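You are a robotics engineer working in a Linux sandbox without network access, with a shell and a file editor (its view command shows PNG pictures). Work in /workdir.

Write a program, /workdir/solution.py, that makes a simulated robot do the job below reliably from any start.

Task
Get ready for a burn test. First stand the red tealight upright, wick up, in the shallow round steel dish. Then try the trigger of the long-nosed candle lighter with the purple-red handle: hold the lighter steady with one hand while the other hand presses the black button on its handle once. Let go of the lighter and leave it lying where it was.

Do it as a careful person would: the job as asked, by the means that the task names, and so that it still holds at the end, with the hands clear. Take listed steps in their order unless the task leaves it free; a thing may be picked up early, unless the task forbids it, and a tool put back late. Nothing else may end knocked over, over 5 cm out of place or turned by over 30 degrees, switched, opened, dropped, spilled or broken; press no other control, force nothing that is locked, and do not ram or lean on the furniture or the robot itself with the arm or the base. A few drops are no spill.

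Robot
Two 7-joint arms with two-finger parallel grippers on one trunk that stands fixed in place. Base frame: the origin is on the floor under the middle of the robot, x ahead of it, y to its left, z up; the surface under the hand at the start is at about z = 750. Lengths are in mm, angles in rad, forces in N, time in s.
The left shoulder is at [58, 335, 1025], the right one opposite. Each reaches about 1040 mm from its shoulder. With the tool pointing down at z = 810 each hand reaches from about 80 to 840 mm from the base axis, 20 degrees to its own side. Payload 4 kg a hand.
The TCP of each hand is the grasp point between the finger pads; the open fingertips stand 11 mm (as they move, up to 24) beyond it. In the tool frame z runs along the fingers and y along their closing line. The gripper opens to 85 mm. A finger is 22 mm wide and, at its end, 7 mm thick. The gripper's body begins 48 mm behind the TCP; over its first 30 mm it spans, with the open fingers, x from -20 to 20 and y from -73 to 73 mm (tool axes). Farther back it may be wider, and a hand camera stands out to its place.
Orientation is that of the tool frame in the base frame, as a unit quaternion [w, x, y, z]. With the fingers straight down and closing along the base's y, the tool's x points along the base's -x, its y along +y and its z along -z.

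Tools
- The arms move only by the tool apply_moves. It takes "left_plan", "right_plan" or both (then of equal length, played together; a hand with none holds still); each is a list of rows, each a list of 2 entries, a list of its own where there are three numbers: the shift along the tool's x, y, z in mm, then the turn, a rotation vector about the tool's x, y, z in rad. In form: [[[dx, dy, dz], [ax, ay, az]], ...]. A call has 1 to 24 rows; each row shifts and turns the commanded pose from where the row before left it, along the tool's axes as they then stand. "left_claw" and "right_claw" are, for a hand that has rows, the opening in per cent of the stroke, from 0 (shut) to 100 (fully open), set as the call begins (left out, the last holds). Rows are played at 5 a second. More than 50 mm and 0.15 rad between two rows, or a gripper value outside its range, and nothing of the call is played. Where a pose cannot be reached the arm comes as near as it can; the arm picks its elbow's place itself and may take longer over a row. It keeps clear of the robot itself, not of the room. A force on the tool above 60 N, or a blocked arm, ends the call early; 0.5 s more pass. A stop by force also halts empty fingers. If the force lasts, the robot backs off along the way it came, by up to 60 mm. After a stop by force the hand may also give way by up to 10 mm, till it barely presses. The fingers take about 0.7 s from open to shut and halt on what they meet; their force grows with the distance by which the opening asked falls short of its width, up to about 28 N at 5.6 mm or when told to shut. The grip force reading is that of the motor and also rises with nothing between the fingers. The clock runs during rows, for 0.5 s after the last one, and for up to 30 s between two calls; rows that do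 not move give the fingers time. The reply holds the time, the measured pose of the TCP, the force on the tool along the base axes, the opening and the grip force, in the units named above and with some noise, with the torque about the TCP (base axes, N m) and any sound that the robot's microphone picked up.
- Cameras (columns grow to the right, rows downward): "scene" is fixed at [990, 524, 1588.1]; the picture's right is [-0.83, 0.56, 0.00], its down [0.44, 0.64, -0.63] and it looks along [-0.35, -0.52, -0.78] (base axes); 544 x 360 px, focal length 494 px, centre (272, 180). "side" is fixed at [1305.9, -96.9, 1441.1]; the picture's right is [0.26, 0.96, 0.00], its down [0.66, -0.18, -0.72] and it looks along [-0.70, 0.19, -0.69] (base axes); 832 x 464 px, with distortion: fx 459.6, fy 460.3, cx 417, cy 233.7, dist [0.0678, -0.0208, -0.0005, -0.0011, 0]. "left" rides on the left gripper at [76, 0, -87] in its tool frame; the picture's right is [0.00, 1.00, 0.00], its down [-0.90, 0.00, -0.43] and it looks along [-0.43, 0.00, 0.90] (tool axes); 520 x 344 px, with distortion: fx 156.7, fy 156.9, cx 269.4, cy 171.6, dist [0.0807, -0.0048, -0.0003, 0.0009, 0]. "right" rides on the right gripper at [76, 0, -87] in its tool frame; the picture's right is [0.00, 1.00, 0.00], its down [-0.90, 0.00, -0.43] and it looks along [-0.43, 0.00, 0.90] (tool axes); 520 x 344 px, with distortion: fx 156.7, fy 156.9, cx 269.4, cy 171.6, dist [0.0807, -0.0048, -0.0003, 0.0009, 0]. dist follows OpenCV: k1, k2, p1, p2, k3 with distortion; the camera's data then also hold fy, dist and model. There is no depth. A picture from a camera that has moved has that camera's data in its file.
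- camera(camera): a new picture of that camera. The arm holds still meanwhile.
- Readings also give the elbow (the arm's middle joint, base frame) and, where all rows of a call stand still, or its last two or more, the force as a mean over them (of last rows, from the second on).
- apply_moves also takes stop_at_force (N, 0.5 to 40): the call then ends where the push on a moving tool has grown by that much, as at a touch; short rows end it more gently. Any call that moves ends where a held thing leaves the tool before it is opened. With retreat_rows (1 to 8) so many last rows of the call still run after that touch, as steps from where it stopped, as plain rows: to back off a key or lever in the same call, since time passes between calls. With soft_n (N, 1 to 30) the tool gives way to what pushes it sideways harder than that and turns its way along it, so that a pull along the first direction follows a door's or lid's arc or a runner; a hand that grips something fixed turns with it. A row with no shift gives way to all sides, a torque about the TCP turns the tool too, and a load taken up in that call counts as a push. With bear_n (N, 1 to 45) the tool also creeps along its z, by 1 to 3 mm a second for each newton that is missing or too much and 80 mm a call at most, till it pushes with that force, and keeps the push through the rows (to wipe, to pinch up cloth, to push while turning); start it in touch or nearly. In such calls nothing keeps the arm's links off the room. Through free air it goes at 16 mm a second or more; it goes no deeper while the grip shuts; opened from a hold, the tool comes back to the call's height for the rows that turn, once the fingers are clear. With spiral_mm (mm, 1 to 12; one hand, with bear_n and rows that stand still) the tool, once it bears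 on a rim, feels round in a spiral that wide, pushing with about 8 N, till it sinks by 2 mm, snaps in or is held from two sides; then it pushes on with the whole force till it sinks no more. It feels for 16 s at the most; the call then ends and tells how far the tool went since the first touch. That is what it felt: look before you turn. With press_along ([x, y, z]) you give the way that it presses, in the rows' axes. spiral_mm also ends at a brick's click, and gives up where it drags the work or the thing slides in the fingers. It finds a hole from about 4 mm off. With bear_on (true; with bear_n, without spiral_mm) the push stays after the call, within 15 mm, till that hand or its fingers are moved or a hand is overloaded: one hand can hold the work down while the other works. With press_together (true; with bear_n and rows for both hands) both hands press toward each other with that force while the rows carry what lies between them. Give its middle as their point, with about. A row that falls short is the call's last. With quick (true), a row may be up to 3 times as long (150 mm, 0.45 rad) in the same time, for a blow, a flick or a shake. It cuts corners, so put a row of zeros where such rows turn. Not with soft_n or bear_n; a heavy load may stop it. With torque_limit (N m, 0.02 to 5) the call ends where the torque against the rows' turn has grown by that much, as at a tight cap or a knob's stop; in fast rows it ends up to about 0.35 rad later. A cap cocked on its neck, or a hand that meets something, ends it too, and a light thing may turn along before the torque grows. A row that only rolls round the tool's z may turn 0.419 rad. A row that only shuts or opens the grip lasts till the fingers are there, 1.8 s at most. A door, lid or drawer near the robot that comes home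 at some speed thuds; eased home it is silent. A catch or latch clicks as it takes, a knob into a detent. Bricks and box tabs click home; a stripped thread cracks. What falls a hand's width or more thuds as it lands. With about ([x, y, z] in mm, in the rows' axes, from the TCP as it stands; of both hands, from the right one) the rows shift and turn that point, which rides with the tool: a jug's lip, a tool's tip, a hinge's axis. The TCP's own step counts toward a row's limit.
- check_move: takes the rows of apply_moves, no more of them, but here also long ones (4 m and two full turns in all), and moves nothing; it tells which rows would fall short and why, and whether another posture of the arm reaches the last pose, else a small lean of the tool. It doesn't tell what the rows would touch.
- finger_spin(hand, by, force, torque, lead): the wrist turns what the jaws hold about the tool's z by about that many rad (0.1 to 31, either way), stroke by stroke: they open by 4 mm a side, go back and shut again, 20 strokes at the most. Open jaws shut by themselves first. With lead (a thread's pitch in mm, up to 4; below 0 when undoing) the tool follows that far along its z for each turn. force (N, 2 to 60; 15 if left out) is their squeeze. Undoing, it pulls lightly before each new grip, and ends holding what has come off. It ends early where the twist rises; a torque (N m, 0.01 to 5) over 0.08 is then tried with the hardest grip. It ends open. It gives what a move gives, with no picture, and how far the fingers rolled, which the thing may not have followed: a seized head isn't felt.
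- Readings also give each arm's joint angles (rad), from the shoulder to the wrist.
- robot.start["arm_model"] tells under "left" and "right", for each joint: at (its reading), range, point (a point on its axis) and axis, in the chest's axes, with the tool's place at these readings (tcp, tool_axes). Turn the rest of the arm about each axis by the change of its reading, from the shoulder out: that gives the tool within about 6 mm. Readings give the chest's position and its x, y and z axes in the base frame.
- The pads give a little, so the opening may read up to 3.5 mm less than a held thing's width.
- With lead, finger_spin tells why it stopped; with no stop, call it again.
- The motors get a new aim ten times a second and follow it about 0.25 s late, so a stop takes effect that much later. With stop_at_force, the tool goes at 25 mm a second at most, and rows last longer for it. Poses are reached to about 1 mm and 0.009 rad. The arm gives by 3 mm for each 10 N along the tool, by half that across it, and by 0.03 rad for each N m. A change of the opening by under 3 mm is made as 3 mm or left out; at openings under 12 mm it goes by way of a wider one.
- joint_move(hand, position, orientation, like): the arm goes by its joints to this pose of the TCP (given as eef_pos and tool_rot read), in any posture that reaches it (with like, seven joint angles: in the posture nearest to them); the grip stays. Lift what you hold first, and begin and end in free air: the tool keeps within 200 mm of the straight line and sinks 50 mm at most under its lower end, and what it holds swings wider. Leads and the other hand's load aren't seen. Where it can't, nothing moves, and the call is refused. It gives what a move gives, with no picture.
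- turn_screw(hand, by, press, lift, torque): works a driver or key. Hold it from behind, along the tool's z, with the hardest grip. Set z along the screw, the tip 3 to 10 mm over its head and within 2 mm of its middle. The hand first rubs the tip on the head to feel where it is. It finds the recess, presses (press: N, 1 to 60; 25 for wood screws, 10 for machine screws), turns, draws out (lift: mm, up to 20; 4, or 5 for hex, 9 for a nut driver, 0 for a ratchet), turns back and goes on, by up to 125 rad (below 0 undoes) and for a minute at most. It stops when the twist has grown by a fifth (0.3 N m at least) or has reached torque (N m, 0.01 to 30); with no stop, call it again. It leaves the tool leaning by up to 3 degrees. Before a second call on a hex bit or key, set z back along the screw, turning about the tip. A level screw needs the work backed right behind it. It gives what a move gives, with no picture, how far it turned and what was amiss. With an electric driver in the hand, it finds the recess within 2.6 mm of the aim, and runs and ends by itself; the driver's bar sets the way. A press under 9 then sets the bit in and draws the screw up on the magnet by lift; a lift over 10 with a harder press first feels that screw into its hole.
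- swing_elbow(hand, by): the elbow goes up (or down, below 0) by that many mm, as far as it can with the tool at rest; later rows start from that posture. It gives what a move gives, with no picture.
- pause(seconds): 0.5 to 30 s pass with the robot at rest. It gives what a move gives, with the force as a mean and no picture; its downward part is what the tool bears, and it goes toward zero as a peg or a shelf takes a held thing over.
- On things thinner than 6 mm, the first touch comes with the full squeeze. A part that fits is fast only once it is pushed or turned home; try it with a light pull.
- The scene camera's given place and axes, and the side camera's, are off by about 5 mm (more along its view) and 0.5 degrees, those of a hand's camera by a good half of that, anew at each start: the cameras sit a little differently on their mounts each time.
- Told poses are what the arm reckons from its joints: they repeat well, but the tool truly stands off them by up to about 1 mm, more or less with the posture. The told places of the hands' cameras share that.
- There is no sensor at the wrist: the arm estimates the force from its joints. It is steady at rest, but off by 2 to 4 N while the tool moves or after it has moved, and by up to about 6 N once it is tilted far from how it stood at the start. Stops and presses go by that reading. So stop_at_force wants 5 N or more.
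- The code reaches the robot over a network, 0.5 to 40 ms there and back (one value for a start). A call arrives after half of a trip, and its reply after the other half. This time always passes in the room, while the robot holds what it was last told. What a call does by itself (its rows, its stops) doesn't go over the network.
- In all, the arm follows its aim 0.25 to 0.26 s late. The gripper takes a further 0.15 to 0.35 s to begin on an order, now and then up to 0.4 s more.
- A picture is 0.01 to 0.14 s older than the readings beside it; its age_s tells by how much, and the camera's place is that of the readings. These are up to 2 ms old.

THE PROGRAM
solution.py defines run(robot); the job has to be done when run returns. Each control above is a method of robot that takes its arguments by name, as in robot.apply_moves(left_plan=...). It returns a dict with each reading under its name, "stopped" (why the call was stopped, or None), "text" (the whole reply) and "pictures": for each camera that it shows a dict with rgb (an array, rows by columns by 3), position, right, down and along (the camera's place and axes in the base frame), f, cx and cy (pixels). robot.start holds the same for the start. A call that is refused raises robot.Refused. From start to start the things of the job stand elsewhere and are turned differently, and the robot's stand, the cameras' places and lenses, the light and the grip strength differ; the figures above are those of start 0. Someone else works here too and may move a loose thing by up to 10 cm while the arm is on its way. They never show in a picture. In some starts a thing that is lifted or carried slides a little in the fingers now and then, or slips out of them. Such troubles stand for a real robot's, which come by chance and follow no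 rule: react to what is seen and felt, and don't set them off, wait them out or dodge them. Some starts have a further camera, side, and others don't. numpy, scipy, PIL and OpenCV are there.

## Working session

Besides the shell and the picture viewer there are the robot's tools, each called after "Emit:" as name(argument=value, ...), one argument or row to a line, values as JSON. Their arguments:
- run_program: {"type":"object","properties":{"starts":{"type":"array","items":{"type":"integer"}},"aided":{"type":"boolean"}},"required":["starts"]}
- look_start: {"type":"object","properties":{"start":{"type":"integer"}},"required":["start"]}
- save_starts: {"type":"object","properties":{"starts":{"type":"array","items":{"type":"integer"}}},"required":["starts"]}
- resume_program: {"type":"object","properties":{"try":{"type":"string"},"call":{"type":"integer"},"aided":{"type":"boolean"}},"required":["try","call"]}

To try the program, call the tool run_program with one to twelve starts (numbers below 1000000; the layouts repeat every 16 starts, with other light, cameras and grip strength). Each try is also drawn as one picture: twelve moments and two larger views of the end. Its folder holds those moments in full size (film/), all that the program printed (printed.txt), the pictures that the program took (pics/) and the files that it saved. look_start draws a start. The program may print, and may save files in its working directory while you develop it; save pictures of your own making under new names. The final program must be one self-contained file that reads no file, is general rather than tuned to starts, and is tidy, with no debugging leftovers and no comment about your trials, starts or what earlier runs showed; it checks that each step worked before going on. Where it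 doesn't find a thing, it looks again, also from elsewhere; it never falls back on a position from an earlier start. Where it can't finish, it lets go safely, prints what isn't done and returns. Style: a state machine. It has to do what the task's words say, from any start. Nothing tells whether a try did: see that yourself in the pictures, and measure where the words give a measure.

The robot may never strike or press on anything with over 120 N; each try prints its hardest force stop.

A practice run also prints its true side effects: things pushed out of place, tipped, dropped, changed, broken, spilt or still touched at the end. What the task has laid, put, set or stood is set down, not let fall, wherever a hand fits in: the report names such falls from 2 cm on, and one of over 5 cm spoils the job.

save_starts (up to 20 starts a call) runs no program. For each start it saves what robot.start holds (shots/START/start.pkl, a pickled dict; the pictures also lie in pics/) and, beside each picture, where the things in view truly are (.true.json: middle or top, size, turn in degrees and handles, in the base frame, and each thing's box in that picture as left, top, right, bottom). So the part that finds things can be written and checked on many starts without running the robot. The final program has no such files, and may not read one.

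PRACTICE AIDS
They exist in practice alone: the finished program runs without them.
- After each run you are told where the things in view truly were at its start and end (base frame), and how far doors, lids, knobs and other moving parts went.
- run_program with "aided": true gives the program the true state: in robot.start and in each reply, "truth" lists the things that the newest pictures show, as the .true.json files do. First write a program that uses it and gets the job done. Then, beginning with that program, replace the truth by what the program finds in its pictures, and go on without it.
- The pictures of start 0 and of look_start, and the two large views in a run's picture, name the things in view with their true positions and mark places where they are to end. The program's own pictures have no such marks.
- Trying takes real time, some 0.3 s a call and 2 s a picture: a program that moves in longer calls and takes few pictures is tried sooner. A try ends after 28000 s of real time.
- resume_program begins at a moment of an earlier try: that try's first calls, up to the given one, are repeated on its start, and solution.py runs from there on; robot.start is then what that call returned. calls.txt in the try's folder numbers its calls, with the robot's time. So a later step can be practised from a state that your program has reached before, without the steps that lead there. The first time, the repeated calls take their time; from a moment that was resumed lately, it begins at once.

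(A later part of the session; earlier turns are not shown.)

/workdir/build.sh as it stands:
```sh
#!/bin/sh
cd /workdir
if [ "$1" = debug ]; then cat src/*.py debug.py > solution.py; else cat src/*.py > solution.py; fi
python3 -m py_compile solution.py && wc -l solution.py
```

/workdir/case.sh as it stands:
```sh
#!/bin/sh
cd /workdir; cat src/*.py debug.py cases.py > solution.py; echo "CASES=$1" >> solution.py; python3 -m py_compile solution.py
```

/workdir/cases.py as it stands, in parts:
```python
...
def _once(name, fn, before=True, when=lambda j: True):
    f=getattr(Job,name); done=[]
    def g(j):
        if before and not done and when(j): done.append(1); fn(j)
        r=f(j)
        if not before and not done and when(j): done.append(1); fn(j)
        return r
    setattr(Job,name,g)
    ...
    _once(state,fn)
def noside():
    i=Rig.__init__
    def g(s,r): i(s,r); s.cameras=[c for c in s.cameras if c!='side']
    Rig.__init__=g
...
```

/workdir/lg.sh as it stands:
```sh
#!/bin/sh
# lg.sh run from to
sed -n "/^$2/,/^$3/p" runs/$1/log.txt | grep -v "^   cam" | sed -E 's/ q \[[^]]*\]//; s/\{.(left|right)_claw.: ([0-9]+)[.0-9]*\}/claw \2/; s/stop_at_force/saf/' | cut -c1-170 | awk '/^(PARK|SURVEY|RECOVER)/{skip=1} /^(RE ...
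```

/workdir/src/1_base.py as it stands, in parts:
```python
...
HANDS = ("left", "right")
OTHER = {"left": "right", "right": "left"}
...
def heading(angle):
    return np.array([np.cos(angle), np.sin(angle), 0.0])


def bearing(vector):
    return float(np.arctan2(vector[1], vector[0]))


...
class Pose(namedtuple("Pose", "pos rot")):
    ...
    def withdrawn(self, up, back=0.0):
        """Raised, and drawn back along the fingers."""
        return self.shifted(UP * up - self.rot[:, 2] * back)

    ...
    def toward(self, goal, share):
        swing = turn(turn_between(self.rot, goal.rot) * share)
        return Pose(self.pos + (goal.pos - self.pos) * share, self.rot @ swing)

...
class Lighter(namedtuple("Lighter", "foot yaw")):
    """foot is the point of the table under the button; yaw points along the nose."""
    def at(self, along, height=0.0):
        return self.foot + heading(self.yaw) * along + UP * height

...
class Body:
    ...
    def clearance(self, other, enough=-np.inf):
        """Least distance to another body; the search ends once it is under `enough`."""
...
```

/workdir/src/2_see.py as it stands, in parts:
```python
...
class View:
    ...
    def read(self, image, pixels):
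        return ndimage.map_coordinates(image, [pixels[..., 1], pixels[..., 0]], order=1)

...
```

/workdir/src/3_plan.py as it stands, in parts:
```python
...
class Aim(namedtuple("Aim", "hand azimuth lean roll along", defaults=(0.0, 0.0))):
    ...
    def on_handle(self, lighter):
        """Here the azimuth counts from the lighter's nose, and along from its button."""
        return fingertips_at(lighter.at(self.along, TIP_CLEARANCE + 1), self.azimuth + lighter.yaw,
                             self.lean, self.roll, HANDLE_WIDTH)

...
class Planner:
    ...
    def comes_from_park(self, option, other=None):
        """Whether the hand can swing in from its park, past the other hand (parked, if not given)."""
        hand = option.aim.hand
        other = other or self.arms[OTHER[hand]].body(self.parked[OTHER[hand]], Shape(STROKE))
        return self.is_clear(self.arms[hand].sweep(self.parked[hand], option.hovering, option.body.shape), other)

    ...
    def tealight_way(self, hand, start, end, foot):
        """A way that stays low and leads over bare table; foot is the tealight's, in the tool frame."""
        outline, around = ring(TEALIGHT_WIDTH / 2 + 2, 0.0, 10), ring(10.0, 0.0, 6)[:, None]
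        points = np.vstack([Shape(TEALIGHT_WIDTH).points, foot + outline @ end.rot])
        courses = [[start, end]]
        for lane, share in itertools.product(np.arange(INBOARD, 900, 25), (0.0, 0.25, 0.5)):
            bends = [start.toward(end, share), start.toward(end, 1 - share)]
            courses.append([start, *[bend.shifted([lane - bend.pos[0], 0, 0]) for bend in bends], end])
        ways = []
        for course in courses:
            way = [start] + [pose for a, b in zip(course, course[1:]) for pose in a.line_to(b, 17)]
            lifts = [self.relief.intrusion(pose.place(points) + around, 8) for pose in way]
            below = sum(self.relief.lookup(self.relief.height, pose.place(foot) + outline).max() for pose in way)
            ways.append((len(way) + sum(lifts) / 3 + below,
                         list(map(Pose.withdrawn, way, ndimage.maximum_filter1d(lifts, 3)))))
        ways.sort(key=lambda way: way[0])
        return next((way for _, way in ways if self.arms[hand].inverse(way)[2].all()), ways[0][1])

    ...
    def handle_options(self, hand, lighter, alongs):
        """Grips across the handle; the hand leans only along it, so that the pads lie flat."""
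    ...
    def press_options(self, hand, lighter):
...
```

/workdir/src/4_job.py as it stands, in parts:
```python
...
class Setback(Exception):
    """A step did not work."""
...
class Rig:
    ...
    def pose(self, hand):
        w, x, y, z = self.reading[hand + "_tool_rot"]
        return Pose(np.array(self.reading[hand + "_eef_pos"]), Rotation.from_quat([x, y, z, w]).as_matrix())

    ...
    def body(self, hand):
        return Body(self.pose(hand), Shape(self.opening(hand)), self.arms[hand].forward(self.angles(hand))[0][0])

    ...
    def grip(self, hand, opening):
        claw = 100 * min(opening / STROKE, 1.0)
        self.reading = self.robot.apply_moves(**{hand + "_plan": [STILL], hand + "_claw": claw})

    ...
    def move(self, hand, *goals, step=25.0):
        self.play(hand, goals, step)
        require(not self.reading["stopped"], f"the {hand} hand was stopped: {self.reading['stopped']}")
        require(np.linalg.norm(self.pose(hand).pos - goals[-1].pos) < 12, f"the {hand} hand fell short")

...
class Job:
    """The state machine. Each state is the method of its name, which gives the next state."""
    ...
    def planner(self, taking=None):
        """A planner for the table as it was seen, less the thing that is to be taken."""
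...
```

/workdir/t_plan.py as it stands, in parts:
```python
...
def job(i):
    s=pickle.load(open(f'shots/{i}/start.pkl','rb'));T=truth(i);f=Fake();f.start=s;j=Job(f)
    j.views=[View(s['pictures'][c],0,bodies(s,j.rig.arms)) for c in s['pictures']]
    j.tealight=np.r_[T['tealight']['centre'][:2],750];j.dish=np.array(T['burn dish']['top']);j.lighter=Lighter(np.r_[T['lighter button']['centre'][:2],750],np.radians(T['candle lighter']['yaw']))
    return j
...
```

View /workdir/v/a.png

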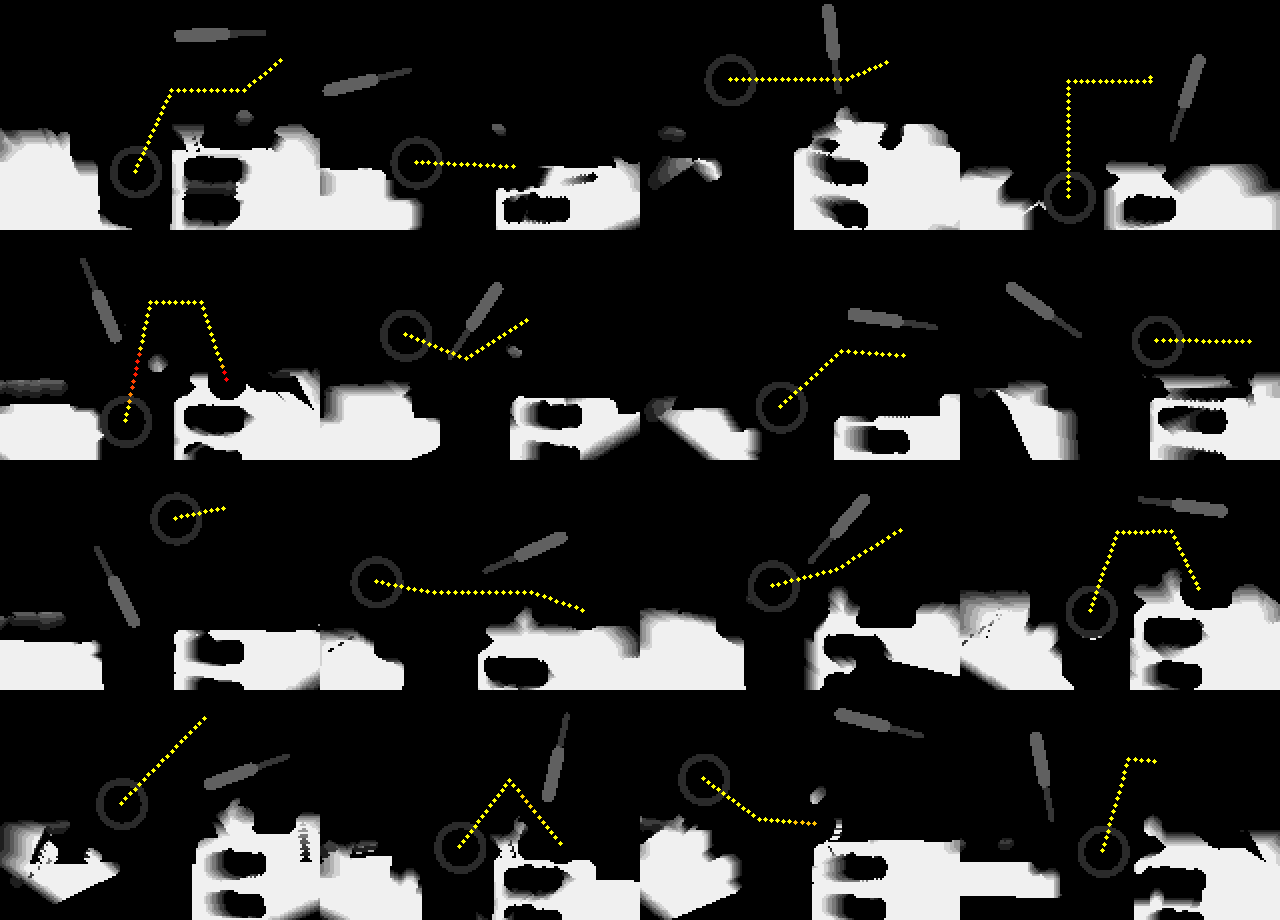

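```bash
cd /workdir && sed -i 's|ways.append((len(way) + sum(lifts) / 3 + below,|ways.append((len(way) + (sum(lifts) + below) / 3,|' src/3_plan.py && python3 - <<'EOF'
s=open('/workdir/cases.py').read()
s=s.replace("def noside():",'''def lighterslip(which):
    n=[0]; f=Job.shift_lighter
    def g(j):
        n[0]+=1
        if n[0]==which:
            h=j.aim.hand; mid=j.lighter.pose().toward(j.goal.pose(),0.5); mid=Lighter(mid.pos,bearing(mid.rot[:,0]))
            j.rig.move(h,j.aim.on_handle(j.lighter).withdrawn(8),j.aim.on_handle(mid).withdrawn(8),step=12)
            j.rig.grip(h,32); j.rig.grip(h,30); raise Setback('forced lighter slip')
        return f(j)
    Job.shift_lighter=g
def missbutton(along,aside):
    def fn(j): j.lighter=j.lighter._replace(foot=j.lighter.at(along)+aside*heading(j.lighter.yaw+np.pi/2))
    _once('press_button',fn)
def noside():''')
open('/workdir/cases.py','w').write(s)
EOF
./case.sh "{8:'lighterslip(1)',12:'noside();lighterslip(2)',10:'missbutton(-24,0)',14:'noside();missbutton(0,16)'}"
```

```text
(no output)
```

Emit:
run_program(
  starts=[24,44,58,30],
  aided=true,
)

```text
start 24: the program ran to its end; ended at 273 s after 130 calls; force stops 0; side effects: none; picture: runs/018_start24/film.png
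truly, at the start (base frame, mm): tealight middle [610.0, 149.0, 757.0], turned -33.0 degrees; burn dish top [635.0, 29.0, 754.0], turned 167.0 degrees; candle lighter middle [800.0, -125.0, 763.0], turned -152.0 degrees; lighter button middle [814.0, -117.0, 779.0], slid to -0.0 (shut 0.0, open 3.0); steel test dish middle [635.0, 29.0, 757.0], turned 167.0 degrees
truly, at the end (base frame, mm): tealight middle [636.0, 28.0, 761.0], turned -24.0 degrees; burn dish top [635.0, 29.0, 754.0], turned 167.0 degrees; candle lighter middle [800.0, -125.0, 763.0], turned -152.0 degrees; lighter button middle [815.0, -117.0, 779.0], slid to -0.0 (shut 0.0, open 3.0); open box left side flap middle [887.0, 347.0, 755.0], turned to 7.0 degrees (shut 90.0, open 0.0); bottom blank locking flap middle [901.0, -345.0, 751.0], turned to -0.0 degrees (shut 90.0, open 0.0); second blank locking flap middle [903.0, -341.0, 753.0], turned to -0.0 degrees (shut 90.0, open 0.0); third blank locking flap middle [905.0, -345.0, 755.0], turned to -0.0 degrees (shut 90.0, open 0.0); top blank locking flap middle [907.0, -343.0, 757.0], turned to -0.0 degrees (shut 90.0, open 0.0); steel test dish middle [635.0, 29.0, 757.0], turned 167.0 degrees; spent tealight cup middle [830.0, 144.0, 757.0], turned -90.0 degrees; open box left corner flap middle [918.0, 231.0, 786.0], turned to 2.0 degrees (shut 90.0, open 0.0)
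truly, parts that move: lighter button slides from 0 (shut) to 3 (open) mm: -0 at the start, -0 to 3 on the way, -0 at the end; open box left side flap turns from 90 (shut) to 0 (open) degrees: 7 at the start, 7 to 7 on the way, 7 at the end; open box left corner flap turns from 90 (shut) to 0 (open) degrees: 2 at the start, 2 to 2 on the way, 2 at the end; bottom blank locking flap turns from 90 (shut) to 0 (open) degrees: -0 at the start, -0 to -0 on the way, -0 at the end; second blank locking flap turns from 90 (shut) to 0 (open) degrees: -0 at the start, -0 to -0 on the way, -0 at the end; third blank locking flap turns from 90 (shut) to 0 (open) degrees: -0 at the start, -0 to -0 on the way, -0 at the end; top blank locking flap turns from 90 (shut) to 0 (open) degrees: -0 at the start, -0 to -0 on the way, -0 at the end; open box back wall turns from 90 (shut) to 0 (open) degrees: 0 at the start, 0 to 0 on the way, 0 at the end
layout 8 lighterslip(1)
GRIP_TEALIGHT: the tealight is not between the fingers
SHIFT_LIGHTER: forced lighter slip
Done.

start 44: the program ran to its end; ended at 312 s after 133 calls; force stops 0; side effects: none; picture: runs/018_start44/film.png
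truly, at the start (base frame, mm): tealight middle [561.0, 101.0, 757.0], turned 47.0 degrees; burn dish top [773.0, -107.0, 754.0], turned 105.0 degrees; candle lighter middle [689.0, 209.0, 763.0], turned 110.0 degrees; lighter button middle [694.0, 193.0, 779.0], slid to -0.0 (shut 0.0, open 3.0); spent tealight cup middle [780.0, 178.0, 757.0], turned -90.0 degrees; open box left side flap middle [837.0, 396.0, 755.0], turned to 7.0 degrees (shut 90.0, open 0.0); open box left corner flap middle [868.0, 281.0, 786.0], turned to 2.0 degrees (shut 90.0, open 0.0); steel test dish middle [773.0, -107.0, 757.0], turned 105.0 degrees
truly, at the end (base frame, mm): tealight middle [775.0, -107.0, 761.0], turned 5.0 degrees; burn dish top [773.0, -107.0, 754.0], turned 105.0 degrees; candle lighter middle [689.0, 208.0, 763.0], turned 111.0 degrees; lighter button middle [695.0, 193.0, 779.0], slid to -0.0 (shut 0.0, open 3.0); open box left side flap middle [837.0, 396.0, 755.0], turned to 7.0 degrees (shut 90.0, open 0.0); spent tealight cup middle [780.0, 178.0, 757.0], turned -90.0 degrees; open box left corner flap middle [868.0, 281.0, 786.0], turned to 2.0 degrees (shut 90.0, open 0.0); third blank locking flap middle [855.0, -295.0, 755.0], turned to -0.0 degrees (shut 90.0, open 0.0); bottom blank locking flap middle [851.0, -295.0, 751.0], turned to -0.0 degrees (shut 90.0, open 0.0); top blank locking flap middle [857.0, -293.0, 757.0], turned to -0.0 degrees (shut 90.0, open 0.0); second blank locking flap middle [853.0, -291.0, 753.0], turned to -0.0 degrees (shut 90.0, open 0.0); steel test dish middle [773.0, -107.0, 757.0], turned 105.0 degrees; bottom blank rim fold middle [887.0, -294.0, 751.0], turned to -0.0 degrees (shut 90.0, open 0.0); top blank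 rim fold middle [893.0, -293.0, 757.0], turned to -0.0 degrees (shut 90.0, open 0.0)
truly, parts that move: lighter button slides from 0 (shut) to 3 (open) mm: -0 at the start, -0 to 3 on the way, -0 at the end; open box left side flap turns from 90 (shut) to 0 (open) degrees: 7 at the start, 7 to 7 on the way, 7 at the end; open box left corner flap turns from 90 (shut) to 0 (open) degrees: 2 at the start, 2 to 2 on the way, 2 at the end; second blank locking flap turns from 90 (shut) to 0 (open) degrees: -0 at the start, -0 to -0 on the way, -0 at the end; bottom blank locking flap turns from 90 (shut) to 0 (open) degrees: -0 at the start, -0 to -0 on the way, -0 at the end; top blank locking flap turns from 90 (shut) to 0 (open) degrees: -0 at the start, -0 to -0 on the way, -0 at the end; third blank locking flap turns from 90 (shut) to 0 (open) degrees: -0 at the start, -0 to -0 on the way, -0 at the end; bottom blank rim fold turns from 90 (shut) to 0 (open) degrees: -0 at the start, -0 to -0 on the way, -0 at the end
layout 12 noside();lighterslip(2)
GRIP_TEALIGHT: the tealight is not between the fingers
SHIFT_LIGHTER: forced lighter slip
Done.

start 58: the program ran to its end; ended at 245 s after 114 calls; force stops 0; side effects: none; picture: runs/018_start58/film.png
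truly, at the start (base frame, mm): tealight middle [666.0, 241.0, 757.0], turned 99.0 degrees; burn dish top [804.0, -79.0, 754.0], turned 171.0 degrees; candle lighter middle [663.0, 81.0, 763.0], turned -41.0 degrees; lighter button middle [651.0, 92.0, 779.0], slid to -0.0 (shut 0.0, open 3.0); steel test dish middle [804.0, -79.0, 757.0], turned 171.0 degrees; spent tealight cup middle [830.0, 83.0, 757.0], turned -90.0 degrees
truly, at the end (base frame, mm): tealight middle [805.0, -78.0, 761.0], turned 89.0 degrees; burn dish top [804.0, -79.0, 754.0], turned 171.0 degrees; candle lighter middle [663.0, 81.0, 763.0], turned -41.0 degrees; lighter button middle [651.0, 92.0, 779.0], slid to -0.0 (shut 0.0, open 3.0); open box left side flap middle [887.0, 346.0, 755.0], turned to 7.0 degrees (shut 90.0, open 0.0); bottom blank locking flap middle [901.0, -345.0, 751.0], turned to -0.0 degrees (shut 90.0, open 0.0); second blank locking flap middle [903.0, -341.0, 753.0], turned to -0.0 degrees (shut 90.0, open 0.0); third blank locking flap middle [905.0, -345.0, 755.0], turned to -0.0 degrees (shut 90.0, open 0.0); top blank locking flap middle [907.0, -343.0, 757.0], turned to -0.0 degrees (shut 90.0, open 0.0); open box left corner flap middle [918.0, 230.0, 786.0], turned to 2.0 degrees (shut 90.0, open 0.0)
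truly, parts that move: lighter button slides from 0 (shut) to 3 (open) mm: -0 at the start, -0 to 3 on the way, -0 at the end; open box left corner flap turns from 90 (shut) to 0 (open) degrees: 2 at the start, 2 to 2 on the way, 2 at the end; open box left side flap turns from 90 (shut) to 0 (open) degrees: 7 at the start, 7 to 7 on the way, 7 at the end; bottom blank locking flap turns from 90 (shut) to 0 (open) degrees: -0 at the start, -0 to -0 on the way, -0 at the end; second blank locking flap turns from 90 (shut) to 0 (open) degrees: -0 at the start, -0 to -0 on the way, -0 at the end; third blank locking flap turns from 90 (shut) to 0 (open) degrees: -0 at the start, -0 to -0 on the way, -0 at the end; top blank locking flap turns from 90 (shut) to 0 (open) degrees: -0 at the start, -0 to -0 on the way, -0 at the end; bottom blank left front corner flap turns from 90 (shut) to 0 (open) degrees: 0 at the start, 0 to 0 on the way, 0 at the end
layout 10 missbutton(-24,0)
PRESS_BUTTON: the fingertips missed the button
Done.

start 30: the program ran to its end; ended at 130 s after 59 calls; force stops 0; side effects: none; picture: runs/018_start30/film.png
truly, at the start (base frame, mm): tealight middle [824.0, 26.0, 757.0], turned 155.0 degrees; burn dish top [712.0, -251.0, 754.0], turned -178.0 degrees; candle lighter middle [575.0, 189.0, 763.0], turned 75.0 degrees; lighter button middle [571.0, 173.0, 779.0], slid to -0.0 (shut 0.0, open 3.0); steel test dish middle [712.0, -251.0, 757.0], turned -178.0 degrees; spent tealight cup middle [748.0, 30.0, 757.0], turned -90.0 degrees; open box left corner flap middle [868.0, 231.0, 786.0], turned to 2.0 degrees (shut 90.0, open 0.0)
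truly, at the end (base frame, mm): tealight middle [712.0, -252.0, 761.0], turned 151.0 degrees; burn dish top [712.0, -251.0, 754.0], turned -178.0 degrees; candle lighter middle [576.0, 189.0, 763.0], turned 75.0 degrees; lighter button middle [572.0, 173.0, 779.0], slid to -0.0 (shut 0.0, open 3.0); steel test dish middle [712.0, -251.0, 757.0], turned -178.0 degrees; open box left side flap middle [837.0, 346.0, 755.0], turned to 7.0 degrees (shut 90.0, open 0.0); third blank locking flap middle [855.0, -345.0, 755.0], turned to -0.0 degrees (shut 90.0, open 0.0); bottom blank locking flap middle [851.0, -345.0, 751.0], turned to -0.0 degrees (shut 90.0, open 0.0); second blank locking flap middle [853.0, -341.0, 753.0], turned to -0.0 degrees (shut 90.0, open 0.0); top blank locking flap middle [857.0, -343.0, 757.0], turned to -0.0 degrees (shut 90.0, open 0.0); open box left corner flap middle [868.0, 231.0, 786.0], turned to 2.0 degrees (shut 90.0, open 0.0); bottom blank rim fold middle [887.0, -344.0, 751.0], turned to -0.0 degrees (shut 90.0, open 0.0); second blank rim fold middle [889.0, -341.0, 753.0], turned to -0.0 degrees (shut 90.0, open 0.0); top blank rim fold middle [893.0, -343.0, 757.0], turned to -0.0 degrees (shut 90.0, open 0.0)
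truly, parts that move: lighter button slides from 0 (shut) to 3 (open) mm: -0 at the start, -0 to 3 on the way, -0 at the end; open box left corner flap turns from 90 (shut) to 0 (open) degrees: 2 at the start, 2 to 2 on the way, 2 at the end; open box left side flap turns from 90 (shut) to 0 (open) degrees: 7 at the start, 7 to 7 on the way, 7 at the end; second blank locking flap turns from 90 (shut) to 0 (open) degrees: -0 at the start, -0 to -0 on the way, -0 at the end; bottom blank locking flap turns from 90 (shut) to 0 (open) degrees: -0 at the start, -0 to -0 on the way, -0 at the end; top blank locking flap turns from 90 (shut) to 0 (open) degrees: -0 at the start, -0 to -0 on the way, -0 at the end; third blank locking flap turns from 90 (shut) to 0 (open) degrees: -0 at the start, -0 to -0 on the way, -0 at the end; bottom blank rim fold turns from 90 (shut) to 0 (open) degrees: -0 at the start, -0 to -0 on the way, -0 at the end
layout 14 noside();missbutton(0,16)
Done.
```

```bash
cd /workdir && python3 - <<'EOF'
import glob,re
for f in sorted(glob.glob('runs/01[125-8]_*/log.txt')):
    t=open(f).read()
    for m in re.finditer(r"=> PRESS_BUTTON.*?\('(left|right)', array\(\[([^]]*)\]\)\).*?\('(left|right)', array\(\[([^]]*)\]\)\).*?\nPRESS_BUTTON\n(.*?)\n  (=>|!!)",t,re.S):
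        b=re.findall(r"\('btn', ([-0-9.]+)\)",m.group(5));F=[[float(x) for x in a.split(',')] for a in re.findall(r"F \[([^]]*)\]",m.group(5))]
        Fm=max(F,key=lambda f:f[2])
        print(f[5:-8].ljust(13),'hold',m.group(1)[0],'lean',m.group(2).split(',')[1].strip(),'press lean',m.group(4).split(',')[1].strip(),'btn',' '.join(b),'| clicks',m.group(5).count('click'),'F',[round(x) for x in Fm])
EOF
./lg.sh 018_start58 PRESS RECOVER | head -24
```

```text
011_start11   hold l lean 0.72 press lean 0.3 btn 0.3 0.8 1.5 2.0 3.0 | clicks 1 F [-7, -5, 26]
011_start2    hold l lean 0.6 press lean 0.45 btn 0.1 0.6 1.2 1.7 2.3 3.0 | clicks 1 F [-9, -10, 34]
011_start5    hold r lean 0.96 press lean 0.15 btn 0.3 0.8 1.5 2.0 3.0 | clicks 1 F [-8, 5, 25]
011_start6    hold r lean 0.84 press lean 0. btn 0.5 1.0 1.5 2.0 3.0 | clicks 1 F [-9, 3, 33]
011_start7    hold r lean 0.72 press lean 0.45 btn 0.1 0.5 0.7 1.1 1.5 1.9 3.0 | clicks 1 F [-9, 8, 33]
012_start10   hold l lean 0.36 press lean 0.45 btn 0.1 0.6 0.9 1.5 1.9 3.0 | clicks 1 F [-10, -5, 29]
012_start14   hold r lean 0.84 press lean 0. btn 0.5 1.3 2.0 3.0 | clicks 1 F [-9, 5, 31]
012_start15   hold l lean 0.84 press lean 0. btn 0.7 1.3 2.2 3.0 | clicks 1 F [-9, -1, 25]
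012_start20   hold r lean 0.12 press lean 0.9 btn 0.4 0.9 1.4 1.8 3.0 | clicks 1 F [-9, 4, 27]
015_start21   hold r lean 0.96 press lean 0.15 btn 0.5 1.0 1.5 1.9 3.0 | clicks 1 F [-11, 6, 32]
015_start26   hold l lean 0.36 press lean 0.45 btn 0.5 1.2 1.9 3.0 | clicks 1 F [-4, -5, 20]
015_start31   hold r lean 0.6 press lean 0.45 btn 0.1 0.5 0.8 1.2 1.6 1.8 3.0 | clicks 1 F [-10, 10, 29]
015_start35   hold r lean 0.96 press lean 0.15 btn 0.3 0.9 1.3 1.9 3.0 | clicks 1 F [-14, 4, 32]
016_start23   hold r lean 0.72 press lean 0.45 btn 0.4 0.9 1.3 1.8 2.2 3.0 | clicks 1 F [-9, 8, 25]
016_start28   hold r lean 0.84 press lean 0. btn 0.7 1.2 2.0 3.0 | clicks 1 F [-7, 1, 22]
017_start42   hold l lean 0.36 press lean 0.45 btn 0.2 0.8 1.4 2.0 3.0 | clicks 1 F [-8, -8, 28]
017_start47   hold l lean 0.84 press lean 0. btn 0.4 1.1 1.9 3.0 | clicks 1 F [-8, -1, 24]
018_start24   hold l lean 0.72 press lean 0.3 btn 0.2 1.1 1.8 3.0 | clicks 1 F [-6, -2, 23]
018_start30   hold r lean 0.84 press lean 0. btn 0.7 1.3 1.9 3.0 | clicks 1 F [-10, 4, 41]
018_start44   hold r lean 0.84 press lean 0. btn 0.2 0.7 1.2 1.6 2.1 3.0 | clicks 1 F [-13, 2, 39]
018_start58   hold l lean 0.36 press lean 0.45 btn  | clicks 0 F [-12, -12, 52]
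018_start58   hold l lean 0.36 press lean 0.3 btn 0.4 0.7 1.3 1.6 2.1 3.0 | clicks 1 F [-10, -10, 40]
PRESS_BUTTON
   mv 105.5 r 21 {'saf': 8.0} [635.5, 102.8, 813.6] F [0.85, -0.68, 3.67] op 0.0   
   mv 106.6 r 3 {} [633.9, 103.4, 813.8] F [0.37, 0.24, 3.6] op 0.0   
   mv 107.7 r 3 {} [634.4, 103.5, 811.1] F [3.04, 1.34, 3.14] op 0.0   
   mv 108.8 r 3 {} [634.2, 103.5, 808.3] F [1.93, 2.1, 2.49] op 0.0   
   mv 110.0 r 3 {} [634.2, 103.5, 805.3] F [2.86, 0.82, 3.16] op 0.0   
   mv 111.1 r 3 {} [634.1, 103.3, 802.4] F [2.19, -0.55, 2.88] op 0.0   
   mv 112.2 r 3 {} [634.3, 103.6, 802.2] F [1.76, -0.67, 5.39] op 0.0   
   mv 113.4 r 3 {} [635.0, 103.8, 802.1] F [0.93, -1.68, 8.9] op 0.0   
   mv 114.5 r 3 {} [635.1, 103.9, 802.0] F [-0.87, -3.24, 12.92] op 0.0   
   mv 115.6 r 3 {} [635.2, 104.0, 802.0] F [-2.28, -4.42, 16.73] op 0.0   
   mv 116.7 r 3 {} [635.3, 104.1, 802.0] F [-3.71, -4.66, 20.34] op 0.0   
   mv 117.9 r 3 {} [635.5, 104.2, 802.0] F [-5.05, -5.75, 24.05] op 0.0   
   mv 119.0 r 3 {} [635.5, 104.2, 802.0] F [-5.48, -6.42, 27.46] op 0.0   
   mv 120.1 r 3 {} [635.5, 104.3, 801.9] F [-6.74, -7.47, 31.23] op 0.0   
   mv 121.2 r 3 {} [636.0, 104.8, 801.9] F [-6.81, -8.0, 35.82] op 0.0   
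   mv 122.4 r 3 {} [636.2, 105.2, 801.8] F [-7.7, -8.97, 40.6] op 0.0   
   mv 123.5 r 3 {} [636.3, 105.2, 801.8] F [-8.36, -9.9, 44.16] op 0.0   
   mv 124.6 r 3 {} [636.5, 105.5, 801.7] F [-9.62, -10.93, 47.8] op 0.0   
   mv 125.8 r 3 {} [636.9, 105.6, 801.8] F [-12.21, -11.96, 51.83] op 0.0   
   mv 128.3 r 10 {} [635.1, 104.0, 836.3] F [3.79, -1.0, 2.57] op 0.0   
   mv 130.4 r 8 {} [636.6, 77.1, 892.0] F [1.22, 0.4, 1.32] op 0.0   
   mv 135.2 r 20 {} [645.1, -155.6, 987.8] F [1.3, 2.2, 2.3] op 0.0   
   mv 139.6 r 19 {} [559.9, -369.6, 1020.3] F [3.44, 2.17, 1.97] op 0.0   
```

```bash
cd /workdir && ./build.sh >/dev/null; cat > t_hold.py <<'EOF'
exec(open('t_plan.py').read().split("for i in map")[0])
for i in map(int,sys.argv[1:]):
    j=job(i);j.tealight=j.dish;P=j.planner('lighter');L=j.lighter
    print('layout',i,L.foot,np.degrees(L.yaw))
    for hand in HANDS:
        H=P.handle_options(hand,L,(-68.0,-52.0));Q=P.press_options(OTHER[hand],L)
        print(' hold',hand,len(H),'press',len(Q),'best press cost',Q and round(Q[0].cost,2))
        for h in H[:40]:
            cl=[(q.body.clearance(h.body,14),q) for q in Q]
            ok=[q for c,q in cl if c>=14]
            ok2=next((q for q in ok if P.comes_from_park(q,h.body)),None)
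            if ok: print('   ',np.array(h.aim[1:]),'cost %.2f'%h.cost,'park',P.comes_from_park(h),'clear presses',len(ok),round(ok[0].cost,2),'reachable',ok2 and (round(ok2.cost,2),np.array(ok2.aim[1:])))
EOF
python3 t_hold.py 12 8; grep -c "^SHIFT" runs/01[1-8]_*/log.txt | grep -v ":0"
```

```text
layout 12 [694. 193. 750.] 110.0
 hold left 34 press 48 best press cost 0.2
 hold right 0 press 202 best press cost 0.0
layout 8 [ 814. -117.  750.] -153.0
 hold left 0 press 76 best press cost 0.09
 hold right 12 press 24 best press cost 0.38
runs/015_start31/log.txt:2
runs/016_start28/log.txt:2
runs/018_start24/log.txt:2
runs/018_start44/log.txt:2
```

```bash
cd /workdir && ./build.sh; python3 -m pyflakes solution.py 2>&1 | head; awk 'length>116{print FILENAME": "FNR": "length}' src/*.py; python3 - <<'EOF'
import ast,re
s=open('/workdir/solution.py').read();t=ast.parse(s)
names=set()
for n in ast.walk(t):
    if isinstance(n,(ast.FunctionDef,ast.ClassDef)): names.add(n.name)
    if isinstance(n,ast.Name) and isinstance(n.ctx,ast.Store): names.add(n.id)
    if isinstance(n,ast.Attribute) and isinstance(n.ctx,ast.Store): names.add(n.attr)
    if isinstance(n,ast.alias): names.add(n.asname or n.name)
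print('used once:',[x for x in names if len(re.findall(r'\b'+x+r'\b',s))==1])
EOF
sed -n '/^# -* the job/,$p' src/4_job.py
```

```text
1192 solution.py
python3.13: No module named pyflakes
src/2_see.py: 214: 119
src/2_see.py: 268: 119
src/3_plan.py: 101: 120
src/3_plan.py: 141: 121
src/3_plan.py: 178: 118
src/4_job.py: 342: 117
src/4_job.py: 391: 118
used once: ['reach_tealight', 'shift_lighter', 'grip_tealight', 'press_button', 'reach_lighter', 'grip_lighter', 'carry_tealight', 'stand_tealight', 'reach_button', 'release_lighter', 'recover', 'check_tealight', 'survey']
# ---------------------------------------------------------------- the job

State = Enum("State", """PARK SURVEY SEARCH
                         REACH_TEALIGHT GRIP_TEALIGHT CARRY_TEALIGHT STAND_TEALIGHT CHECK_TEALIGHT
                         REACH_LIGHTER GRIP_LIGHTER SHIFT_LIGHTER REACH_BUTTON PRESS_BUTTON RELEASE_LIGHTER
                         RECOVER DONE GIVEN_UP""")

MOST_VISITS, MOST_SETBACKS = 14, 10
CARRY_HEIGHT = 25.0                 # of the tealight's foot: well over the dish's rim
SQUEEZE = 3.5                       # asked under a thing's width; more could crush the foil cup
PRESS_STEP, HARDEST_PRESS = 3.0, 46.0


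def sharpest(sightings):
    best = cheapest(sightings, lambda seen: seen.away / seen.quality ** 2)
    return best and best.what


def plainest(sightings):
    best = cheapest(sightings, lambda seen: seen.away / 10000 - seen.quality)
    return best and best.what


class Job:
    """The state machine. Each state is the method of its name, which gives the next state."""

    def __init__(self, robot):
        self.rig, self.troubles = Rig(robot), (Setback, robot.Refused)
        self.visits = Counter()
        self.patience = MOST_SETBACKS                   # at zero it only lets go and parks
        self.views = []                                 # the pictures that tell what stands where
        self.tealight = self.dish = self.lighter = None
        self.aim = self.press = self.goal = None        # for the step in hand
        self.failed = []                                # the aims with which a step has failed
        self.held = None                                # the width of what the aim's hand holds
        self.home = None                                # where the lighter lay when it was first taken
        self.stood = self.pressed = self.clicked = False

    def run(self):
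        state = State.PARK
        while state not in (State.DONE, State.GIVEN_UP):
            self.visits[state] += 1
            try:
                if state is not State.RECOVER and self.visits[state] > MOST_VISITS:
                    self.patience = min(self.patience, 1)
                    raise Setback("tried too often")
                state = getattr(self, state.name.lower())()
            except self.troubles as trouble:
                print(f"{state.name}: {trouble}")
                self.failed += [aim for aim in [self.press or self.aim] if aim]
                self.patience -= 1
                state = State.RECOVER if self.patience > -4 else State.GIVEN_UP
        undone = [text for text, done in (("the tealight does not stand in the dish", self.stood),
                                          ("the lighter's button has not clicked", self.clicked),
                                          ("the lighter is not back in its place", self.lighter_is_home()))
                  if not done]
        print("Not done: " + "; ".join(undone) if undone else "Done.")

    # What the states share

    def lighter_is_home(self):
        return self.home is None or self.lighter.offset_from(self.home) < 20

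    def next_step(self):
        self.stood = self.stood and distance(self.tealight, self.dish) < 40
        if not self.stood:
            return State.REACH_TEALIGHT
        return State.DONE if self.pressed and self.lighter_is_home() else State.REACH_LIGHTER

    def planner(self, taking=None):
        """A planner for the table as it was seen, less the thing that is to be taken."""
        relief = Relief(self.views)
        if self.lighter is not None:
            butt, front, nose = (self.lighter.at(along) for along in (BUTT, FRONT, NOSE))
            relief.paint(butt, nose, 32, 0)
        if self.dish is not None:
            relief.paint(self.dish, self.dish, DISH_RADIUS + 10, DISH_RIM)
            relief.paint(self.dish, self.dish, DISH_RADIUS - 8, 0)
        if self.tealight is not None:
            relief.paint(self.tealight, self.tealight, 50 if self.held == TEALIGHT_WIDTH else 32, 0)
            if taking != "tealight":
                relief.paint(self.tealight, self.tealight, TEALIGHT_WIDTH / 2 + 3, 28)
        if self.lighter is not None and taking != "lighter":
            relief.paint(front, nose, 8, 18)
            relief.paint(butt, front, 16, BUTTON_TOP)
        return Planner(self.rig.arms, relief, self.failed)

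    def way_to(self, hand, goal):
        """The poses of an even swing of the joints to the goal, if that is clear."""
        arm = self.rig.arms[hand]
        bodies = arm.sweep(self.rig.angles(hand), arm.inverse([goal])[0][0], Shape(self.rig.opening(hand)))
        if self.planner().is_clear(bodies, self.rig.body(OTHER[hand]), WALL + 8):
            return [body.pose for body in bodies[2:-1:2]] + [goal]
        return None

    def retire(self, hand):
        """Park a hand, first drawing it back as far as its swing needs."""
        for _ in range(4):
            if np.linalg.norm(self.rig.pose(hand).pos - PARKS[hand].pos) < 10:
                return
            way = self.way_to(hand, PARKS[hand]) or [self.rig.pose(hand).withdrawn(20, 35)]
            self.rig.move(hand, *way, step=40)
        require(way[-1] is PARKS[hand], f"the {hand} hand has no clear way back")

    def travel(self, hand, goal, opening):
        """Bring an empty hand to the goal, by way of its park if need be."""
        if self.held is None:
            self.retire(OTHER[hand])
        if abs(self.rig.opening(hand) - opening) > 4:
            self.rig.grip(hand, opening)
        way = self.way_to(hand, goal)
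        if way is None:
            self.retire(hand)
            way = require(self.way_to(hand, goal), f"the {hand} hand has no clear way")
        self.rig.move(hand, *way, step=40)

    def go_down(self, pose):
        """From hover() to a grip. The fingertips stay just off whatever the thing lies on."""
        left = self.rig.feel(self.aim.hand, pose.withdrawn(12, 12), pose)
        require(left < 8, "the fingers met something on their way down")
        return left + 2 if self.rig.reading["stopped"] else 0.0

    def take(self, pose, width):
        self.rig.feel(self.aim.hand, pose, step=3)
        self.rig.grip(self.aim.hand, width - SQUEEZE)
        self.held = width
        self.check_hold()

    def holds(self):
        """Whether something of the right width keeps the fingers from the opening asked."""
        return -0.6 * SQUEEZE < self.rig.opening(self.aim.hand) - self.held < 3

    def check_hold(self):
        require(self.holds(), "the hand does not hold the thing")

    def put_down(self, pose):
        """Lower what is held until it rests, let go of it and draw back to hover()."""
        hand = self.aim.hand
        left = self.rig.feel(hand, pose.withdrawn(-1), step=1.5, force=6)
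        self.check_hold()
        require(left < 11, "the thing came to rest too high")
        self.let_go()

    def let_go(self):
        hand = self.aim.hand
        self.rig.grip(hand, max(self.held, self.rig.opening(hand)) + 16)
        self.held = self.press = None
        pose = self.rig.pose(hand)
        self.rig.move(hand, pose.withdrawn(20), hover(pose), step=12)

    def see_tealight(self, view):
        """Update the tealight's place from a close picture; gives how far it was off."""
        foot = self.dish[2] if distance(self.tealight, self.dish) < DISH_RADIUS else TABLE
        seen = require(sharpest(tealights_in(view, foot)), "the tealight is not where it was seen")
        offset, self.tealight = distance(seen, self.tealight), seen
        return offset

    def dish_below(self, view):
        """The fingers hide much of the rim, so a faint sighting counts where the dish is expected."""
        return plainest([seen for seen in dish_in(view, self.dish)
                         if seen.quality > 0.5 or distance(seen.what, self.dish) < 25])

    def see_dish(self):
        """Update the dish's place from the hand over it, or else from farther off; gives how far it was off."""
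        seen = self.dish_below(self.rig.look(self.aim.hand))
        if seen is None:
            views = [self.rig.look(camera) for camera in self.rig.cameras if camera != self.aim.hand]
            seen = require(plainest([seen for view in views for seen in dish_in(view)]), "the dish is not in sight")
            if distance(seen, self.dish) < 25:
                return 0.0
        offset, self.dish = distance(seen, self.dish), seen
        return offset

    def see_lighter(self, view):
        """Update the lighter's place from a close picture; gives how far it was off."""
        near = lighter_near(view, self.lighter)
        seen = require(sharpest(lighters_in(view) + [near] * bool(near)), "the lighter is not where it was seen")
        offset, self.lighter = seen.offset_from(self.lighter), seen
        return offset

    # Finding the things

    def park(self):
        for hand in sorted(HANDS, key=lambda hand: self.way_to(hand, PARKS[hand]) is None):
            self.retire(hand)
        return State.SURVEY

    def survey(self):
        self.views = [self.rig.look(camera) for camera in self.rig.cameras]
        return self.take_stock()

    def search(self):
        hand, lookout = LOOKOUTS[(self.visits[State.SEARCH] - 1) % len(LOOKOUTS)]
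        self.travel(hand, lookout, STROKE)
        self.views += [self.rig.look(camera) for camera in self.rig.cameras if camera != OTHER[hand]]
        self.retire(hand)
        return self.take_stock()

    def take_stock(self):
        self.tealight = sharpest([seen for view in self.views for seen in tealights_in(view)])
        self.dish = plainest([seen for view in self.views for seen in dish_in(view)])
        lighter = sharpest([seen for view in self.views for seen in lighters_in(view)])
        self.lighter = lighter or self.lighter
        missing = [name for name, place in (("tealight", self.tealight), ("dish", self.dish), ("lighter", lighter))
                   if place is None]
        if missing:
            print("Looking for the " + " and the ".join(missing))
            return State.SEARCH
        return self.next_step()

    # The tealight

    def reach_tealight(self):
        planner = self.planner("tealight")
        self.goal = self.dish
        self.aim = planner.tealight_grip(self.tealight, self.goal)
        if self.aim is None:                            # no one hand reaches both: hand it over by the table
            self.goal = require(planner.free_spot(), "there is no room to pass the tealight on")
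            require(distance(self.goal, self.tealight) > 40, "the dish is out of reach")
            self.aim = require(planner.tealight_grip(self.tealight, self.goal), "the tealight is out of reach")
        self.travel(self.aim.hand, hover(self.aim.on_tealight(self.tealight)), TEALIGHT_GAP)
        self.views.append(self.rig.look(self.aim.hand))
        return State.GRIP_TEALIGHT if self.see_tealight(self.views[-1]) < 12 else State.REACH_TEALIGHT

    def grip_tealight(self):
        higher = self.go_down(self.aim.on_tealight(self.tealight))
        require(self.see_tealight(self.rig.look(self.aim.hand)) < 9, "the tealight is not between the fingers")
        self.take(self.aim.on_tealight(self.tealight).withdrawn(higher), TEALIGHT_WIDTH)
        return State.CARRY_TEALIGHT

    def carry_tealight(self):
        hand, planner = self.aim.hand, self.planner("tealight")
        self.aim = require(planner.set_down(self.aim, self.goal), "this hand does not reach the tealight's goal")
        pose, put = self.rig.pose(hand), self.aim.on_tealight(self.goal)
        end = put.withdrawn(TABLE + CARRY_HEIGHT - self.goal[2])
        way = planner.tealight_way(hand, pose.withdrawn(end.pos[2] - pose.pos[2]), end, put.local(self.goal))
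        self.rig.move(hand, *way, end, step=18)
        self.check_hold()
        return State.STAND_TEALIGHT

    def stand_tealight(self):
        if self.goal is self.dish:
            offset = self.see_dish()
            self.goal = self.dish
            if offset > 14:
                return State.CARRY_TEALIGHT
        pose = self.aim.on_tealight(self.goal)
        self.rig.move(self.aim.hand, pose.withdrawn(11), step=6)
        self.put_down(pose)
        self.tealight = self.goal
        return State.CHECK_TEALIGHT if self.goal is self.dish else State.PARK

    def check_tealight(self):
        self.stood = False
        view = self.rig.look(self.aim.hand)
        self.see_tealight(view)
        dish = self.dish_below(view)
        require(distance(self.tealight, self.dish if dish is None else dish) < 15, "the tealight is not in the dish")
        self.stood = True
        return State.PARK

    # The lighter

    def reach_lighter(self):
        planner = self.planner("lighter")
        self.goal = self.home if self.pressed else None
        if not self.pressed:
            self.aim = planner.lighter_hold(self.lighter, 1.5 if self.visits[State.REACH_BUTTON] < 2 else 0.9)
            if self.aim is None:
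                self.goal = require(planner.easier_place(self.lighter), "two hands cannot get at the lighter")
        if self.goal:
            self.aim = require(planner.lighter_grip(self.lighter, self.goal), "the lighter is out of reach")
        self.travel(self.aim.hand, hover(self.aim.on_handle(self.lighter)), HANDLE_GAP)
        self.views.append(self.rig.look(self.aim.hand))
        return State.GRIP_LIGHTER if self.see_lighter(self.views[-1]) < 12 else State.REACH_LIGHTER

    def grip_lighter(self):
        higher = self.go_down(self.aim.on_handle(self.lighter))
        require(self.see_lighter(self.rig.look(self.aim.hand)) < 10, "the lighter is not between the fingers")
        self.take(self.aim.on_handle(self.lighter).withdrawn(higher), HANDLE_WIDTH)
        self.home = self.home or self.lighter
        return State.SHIFT_LIGHTER if self.goal else State.REACH_BUTTON

    def shift_lighter(self):
        lift = self.planner("lighter").lighter_lift(self.lighter, self.goal)
        way = [self.lighter.pose(), *self.lighter.pose().line_to(self.goal.pose(), 20)]
        places = [Lighter(pose.pos, bearing(pose.rot[:, 0])) for pose in way]
        self.rig.move(self.aim.hand, *[self.aim.on_handle(place).withdrawn(lift) for place in places], step=12)
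        self.put_down(self.aim.on_handle(self.goal))
        self.lighter = self.goal
        return State.PARK

    def reach_button(self):
        hand = OTHER[self.aim.hand]
        self.press = require(self.planner("lighter").button_press(hand, self.lighter, self.rig.body(self.aim.hand)),
                             "the free hand cannot get at the button")
        self.travel(hand, hover(self.press.on_button(self.lighter)), 0.0)
        seen = lighter_near(self.rig.look(hand), self.lighter)
        if seen and seen.what.offset_from(self.lighter) < 10:
            self.lighter = self.lighter._replace(foot=(self.lighter.foot + seen.what.foot) / 2)
        self.check_hold()
        return State.PRESS_BUTTON

    def press_button(self):
        """Push down by small steps until it clicks, then once more to the end of its stroke, and off."""
        hand, pose = self.press.hand, self.press.on_button(self.lighter)
        require(self.rig.feel(hand, pose.withdrawn(14, 10), pose.withdrawn(6)) < 4, "the pressing hand met something")
        self.rig.move(hand, pose.withdrawn(6))
        idle, push, sunk, loaded = self.rig.push(hand), 0.0, -6.0, []
        for step in range(1, 26):
            self.rig.nudge(hand, -PRESS_STEP)
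            push, sunk = self.rig.push(hand) - idle, pose.pos[2] - self.rig.pose(hand).pos[2]
            loaded += [sunk] * (push > 3)
            self.pressed = self.clicked = self.rig.heard_click()
            if self.clicked or push > HARDEST_PRESS or sunk > 9 or self.rig.reading["stopped"]:
                break
        if self.clicked:
            self.rig.nudge(hand, -min(3 + 0.45 * push, max(HARDEST_PRESS - push, 1)))
        elif loaded:                                    # what gave way like the button is not pressed again
            self.pressed = 2 < sunk - loaded[0] < 4.5
        self.rig.nudge(hand, PRESS_STEP * step + 22)
        self.rig.move(hand, hover(pose), step=12)
        self.retire(hand)
        require(self.pressed, "the fingertips missed the button")
        return State.RELEASE_LIGHTER

    def release_lighter(self):
        self.let_go()
        return State.PARK

    # Setbacks

    def recover(self):
        """Take a held tealight back, or set down whatever is held; then start from a new look."""
        if self.held:
            hand = self.aim.hand
            self.retire(OTHER[hand])
            if self.holds():
                if self.held == TEALIGHT_WIDTH and self.goal is not self.tealight:
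                    self.goal = self.tealight
                    return State.CARRY_TEALIGHT
                self.rig.feel(hand, self.rig.pose(hand).withdrawn(-150), step=3, force=6)
            self.let_go()
        state = self.park()
        return state if self.patience > 0 else State.GIVEN_UP


def run(robot):
    Job(robot).run()
```

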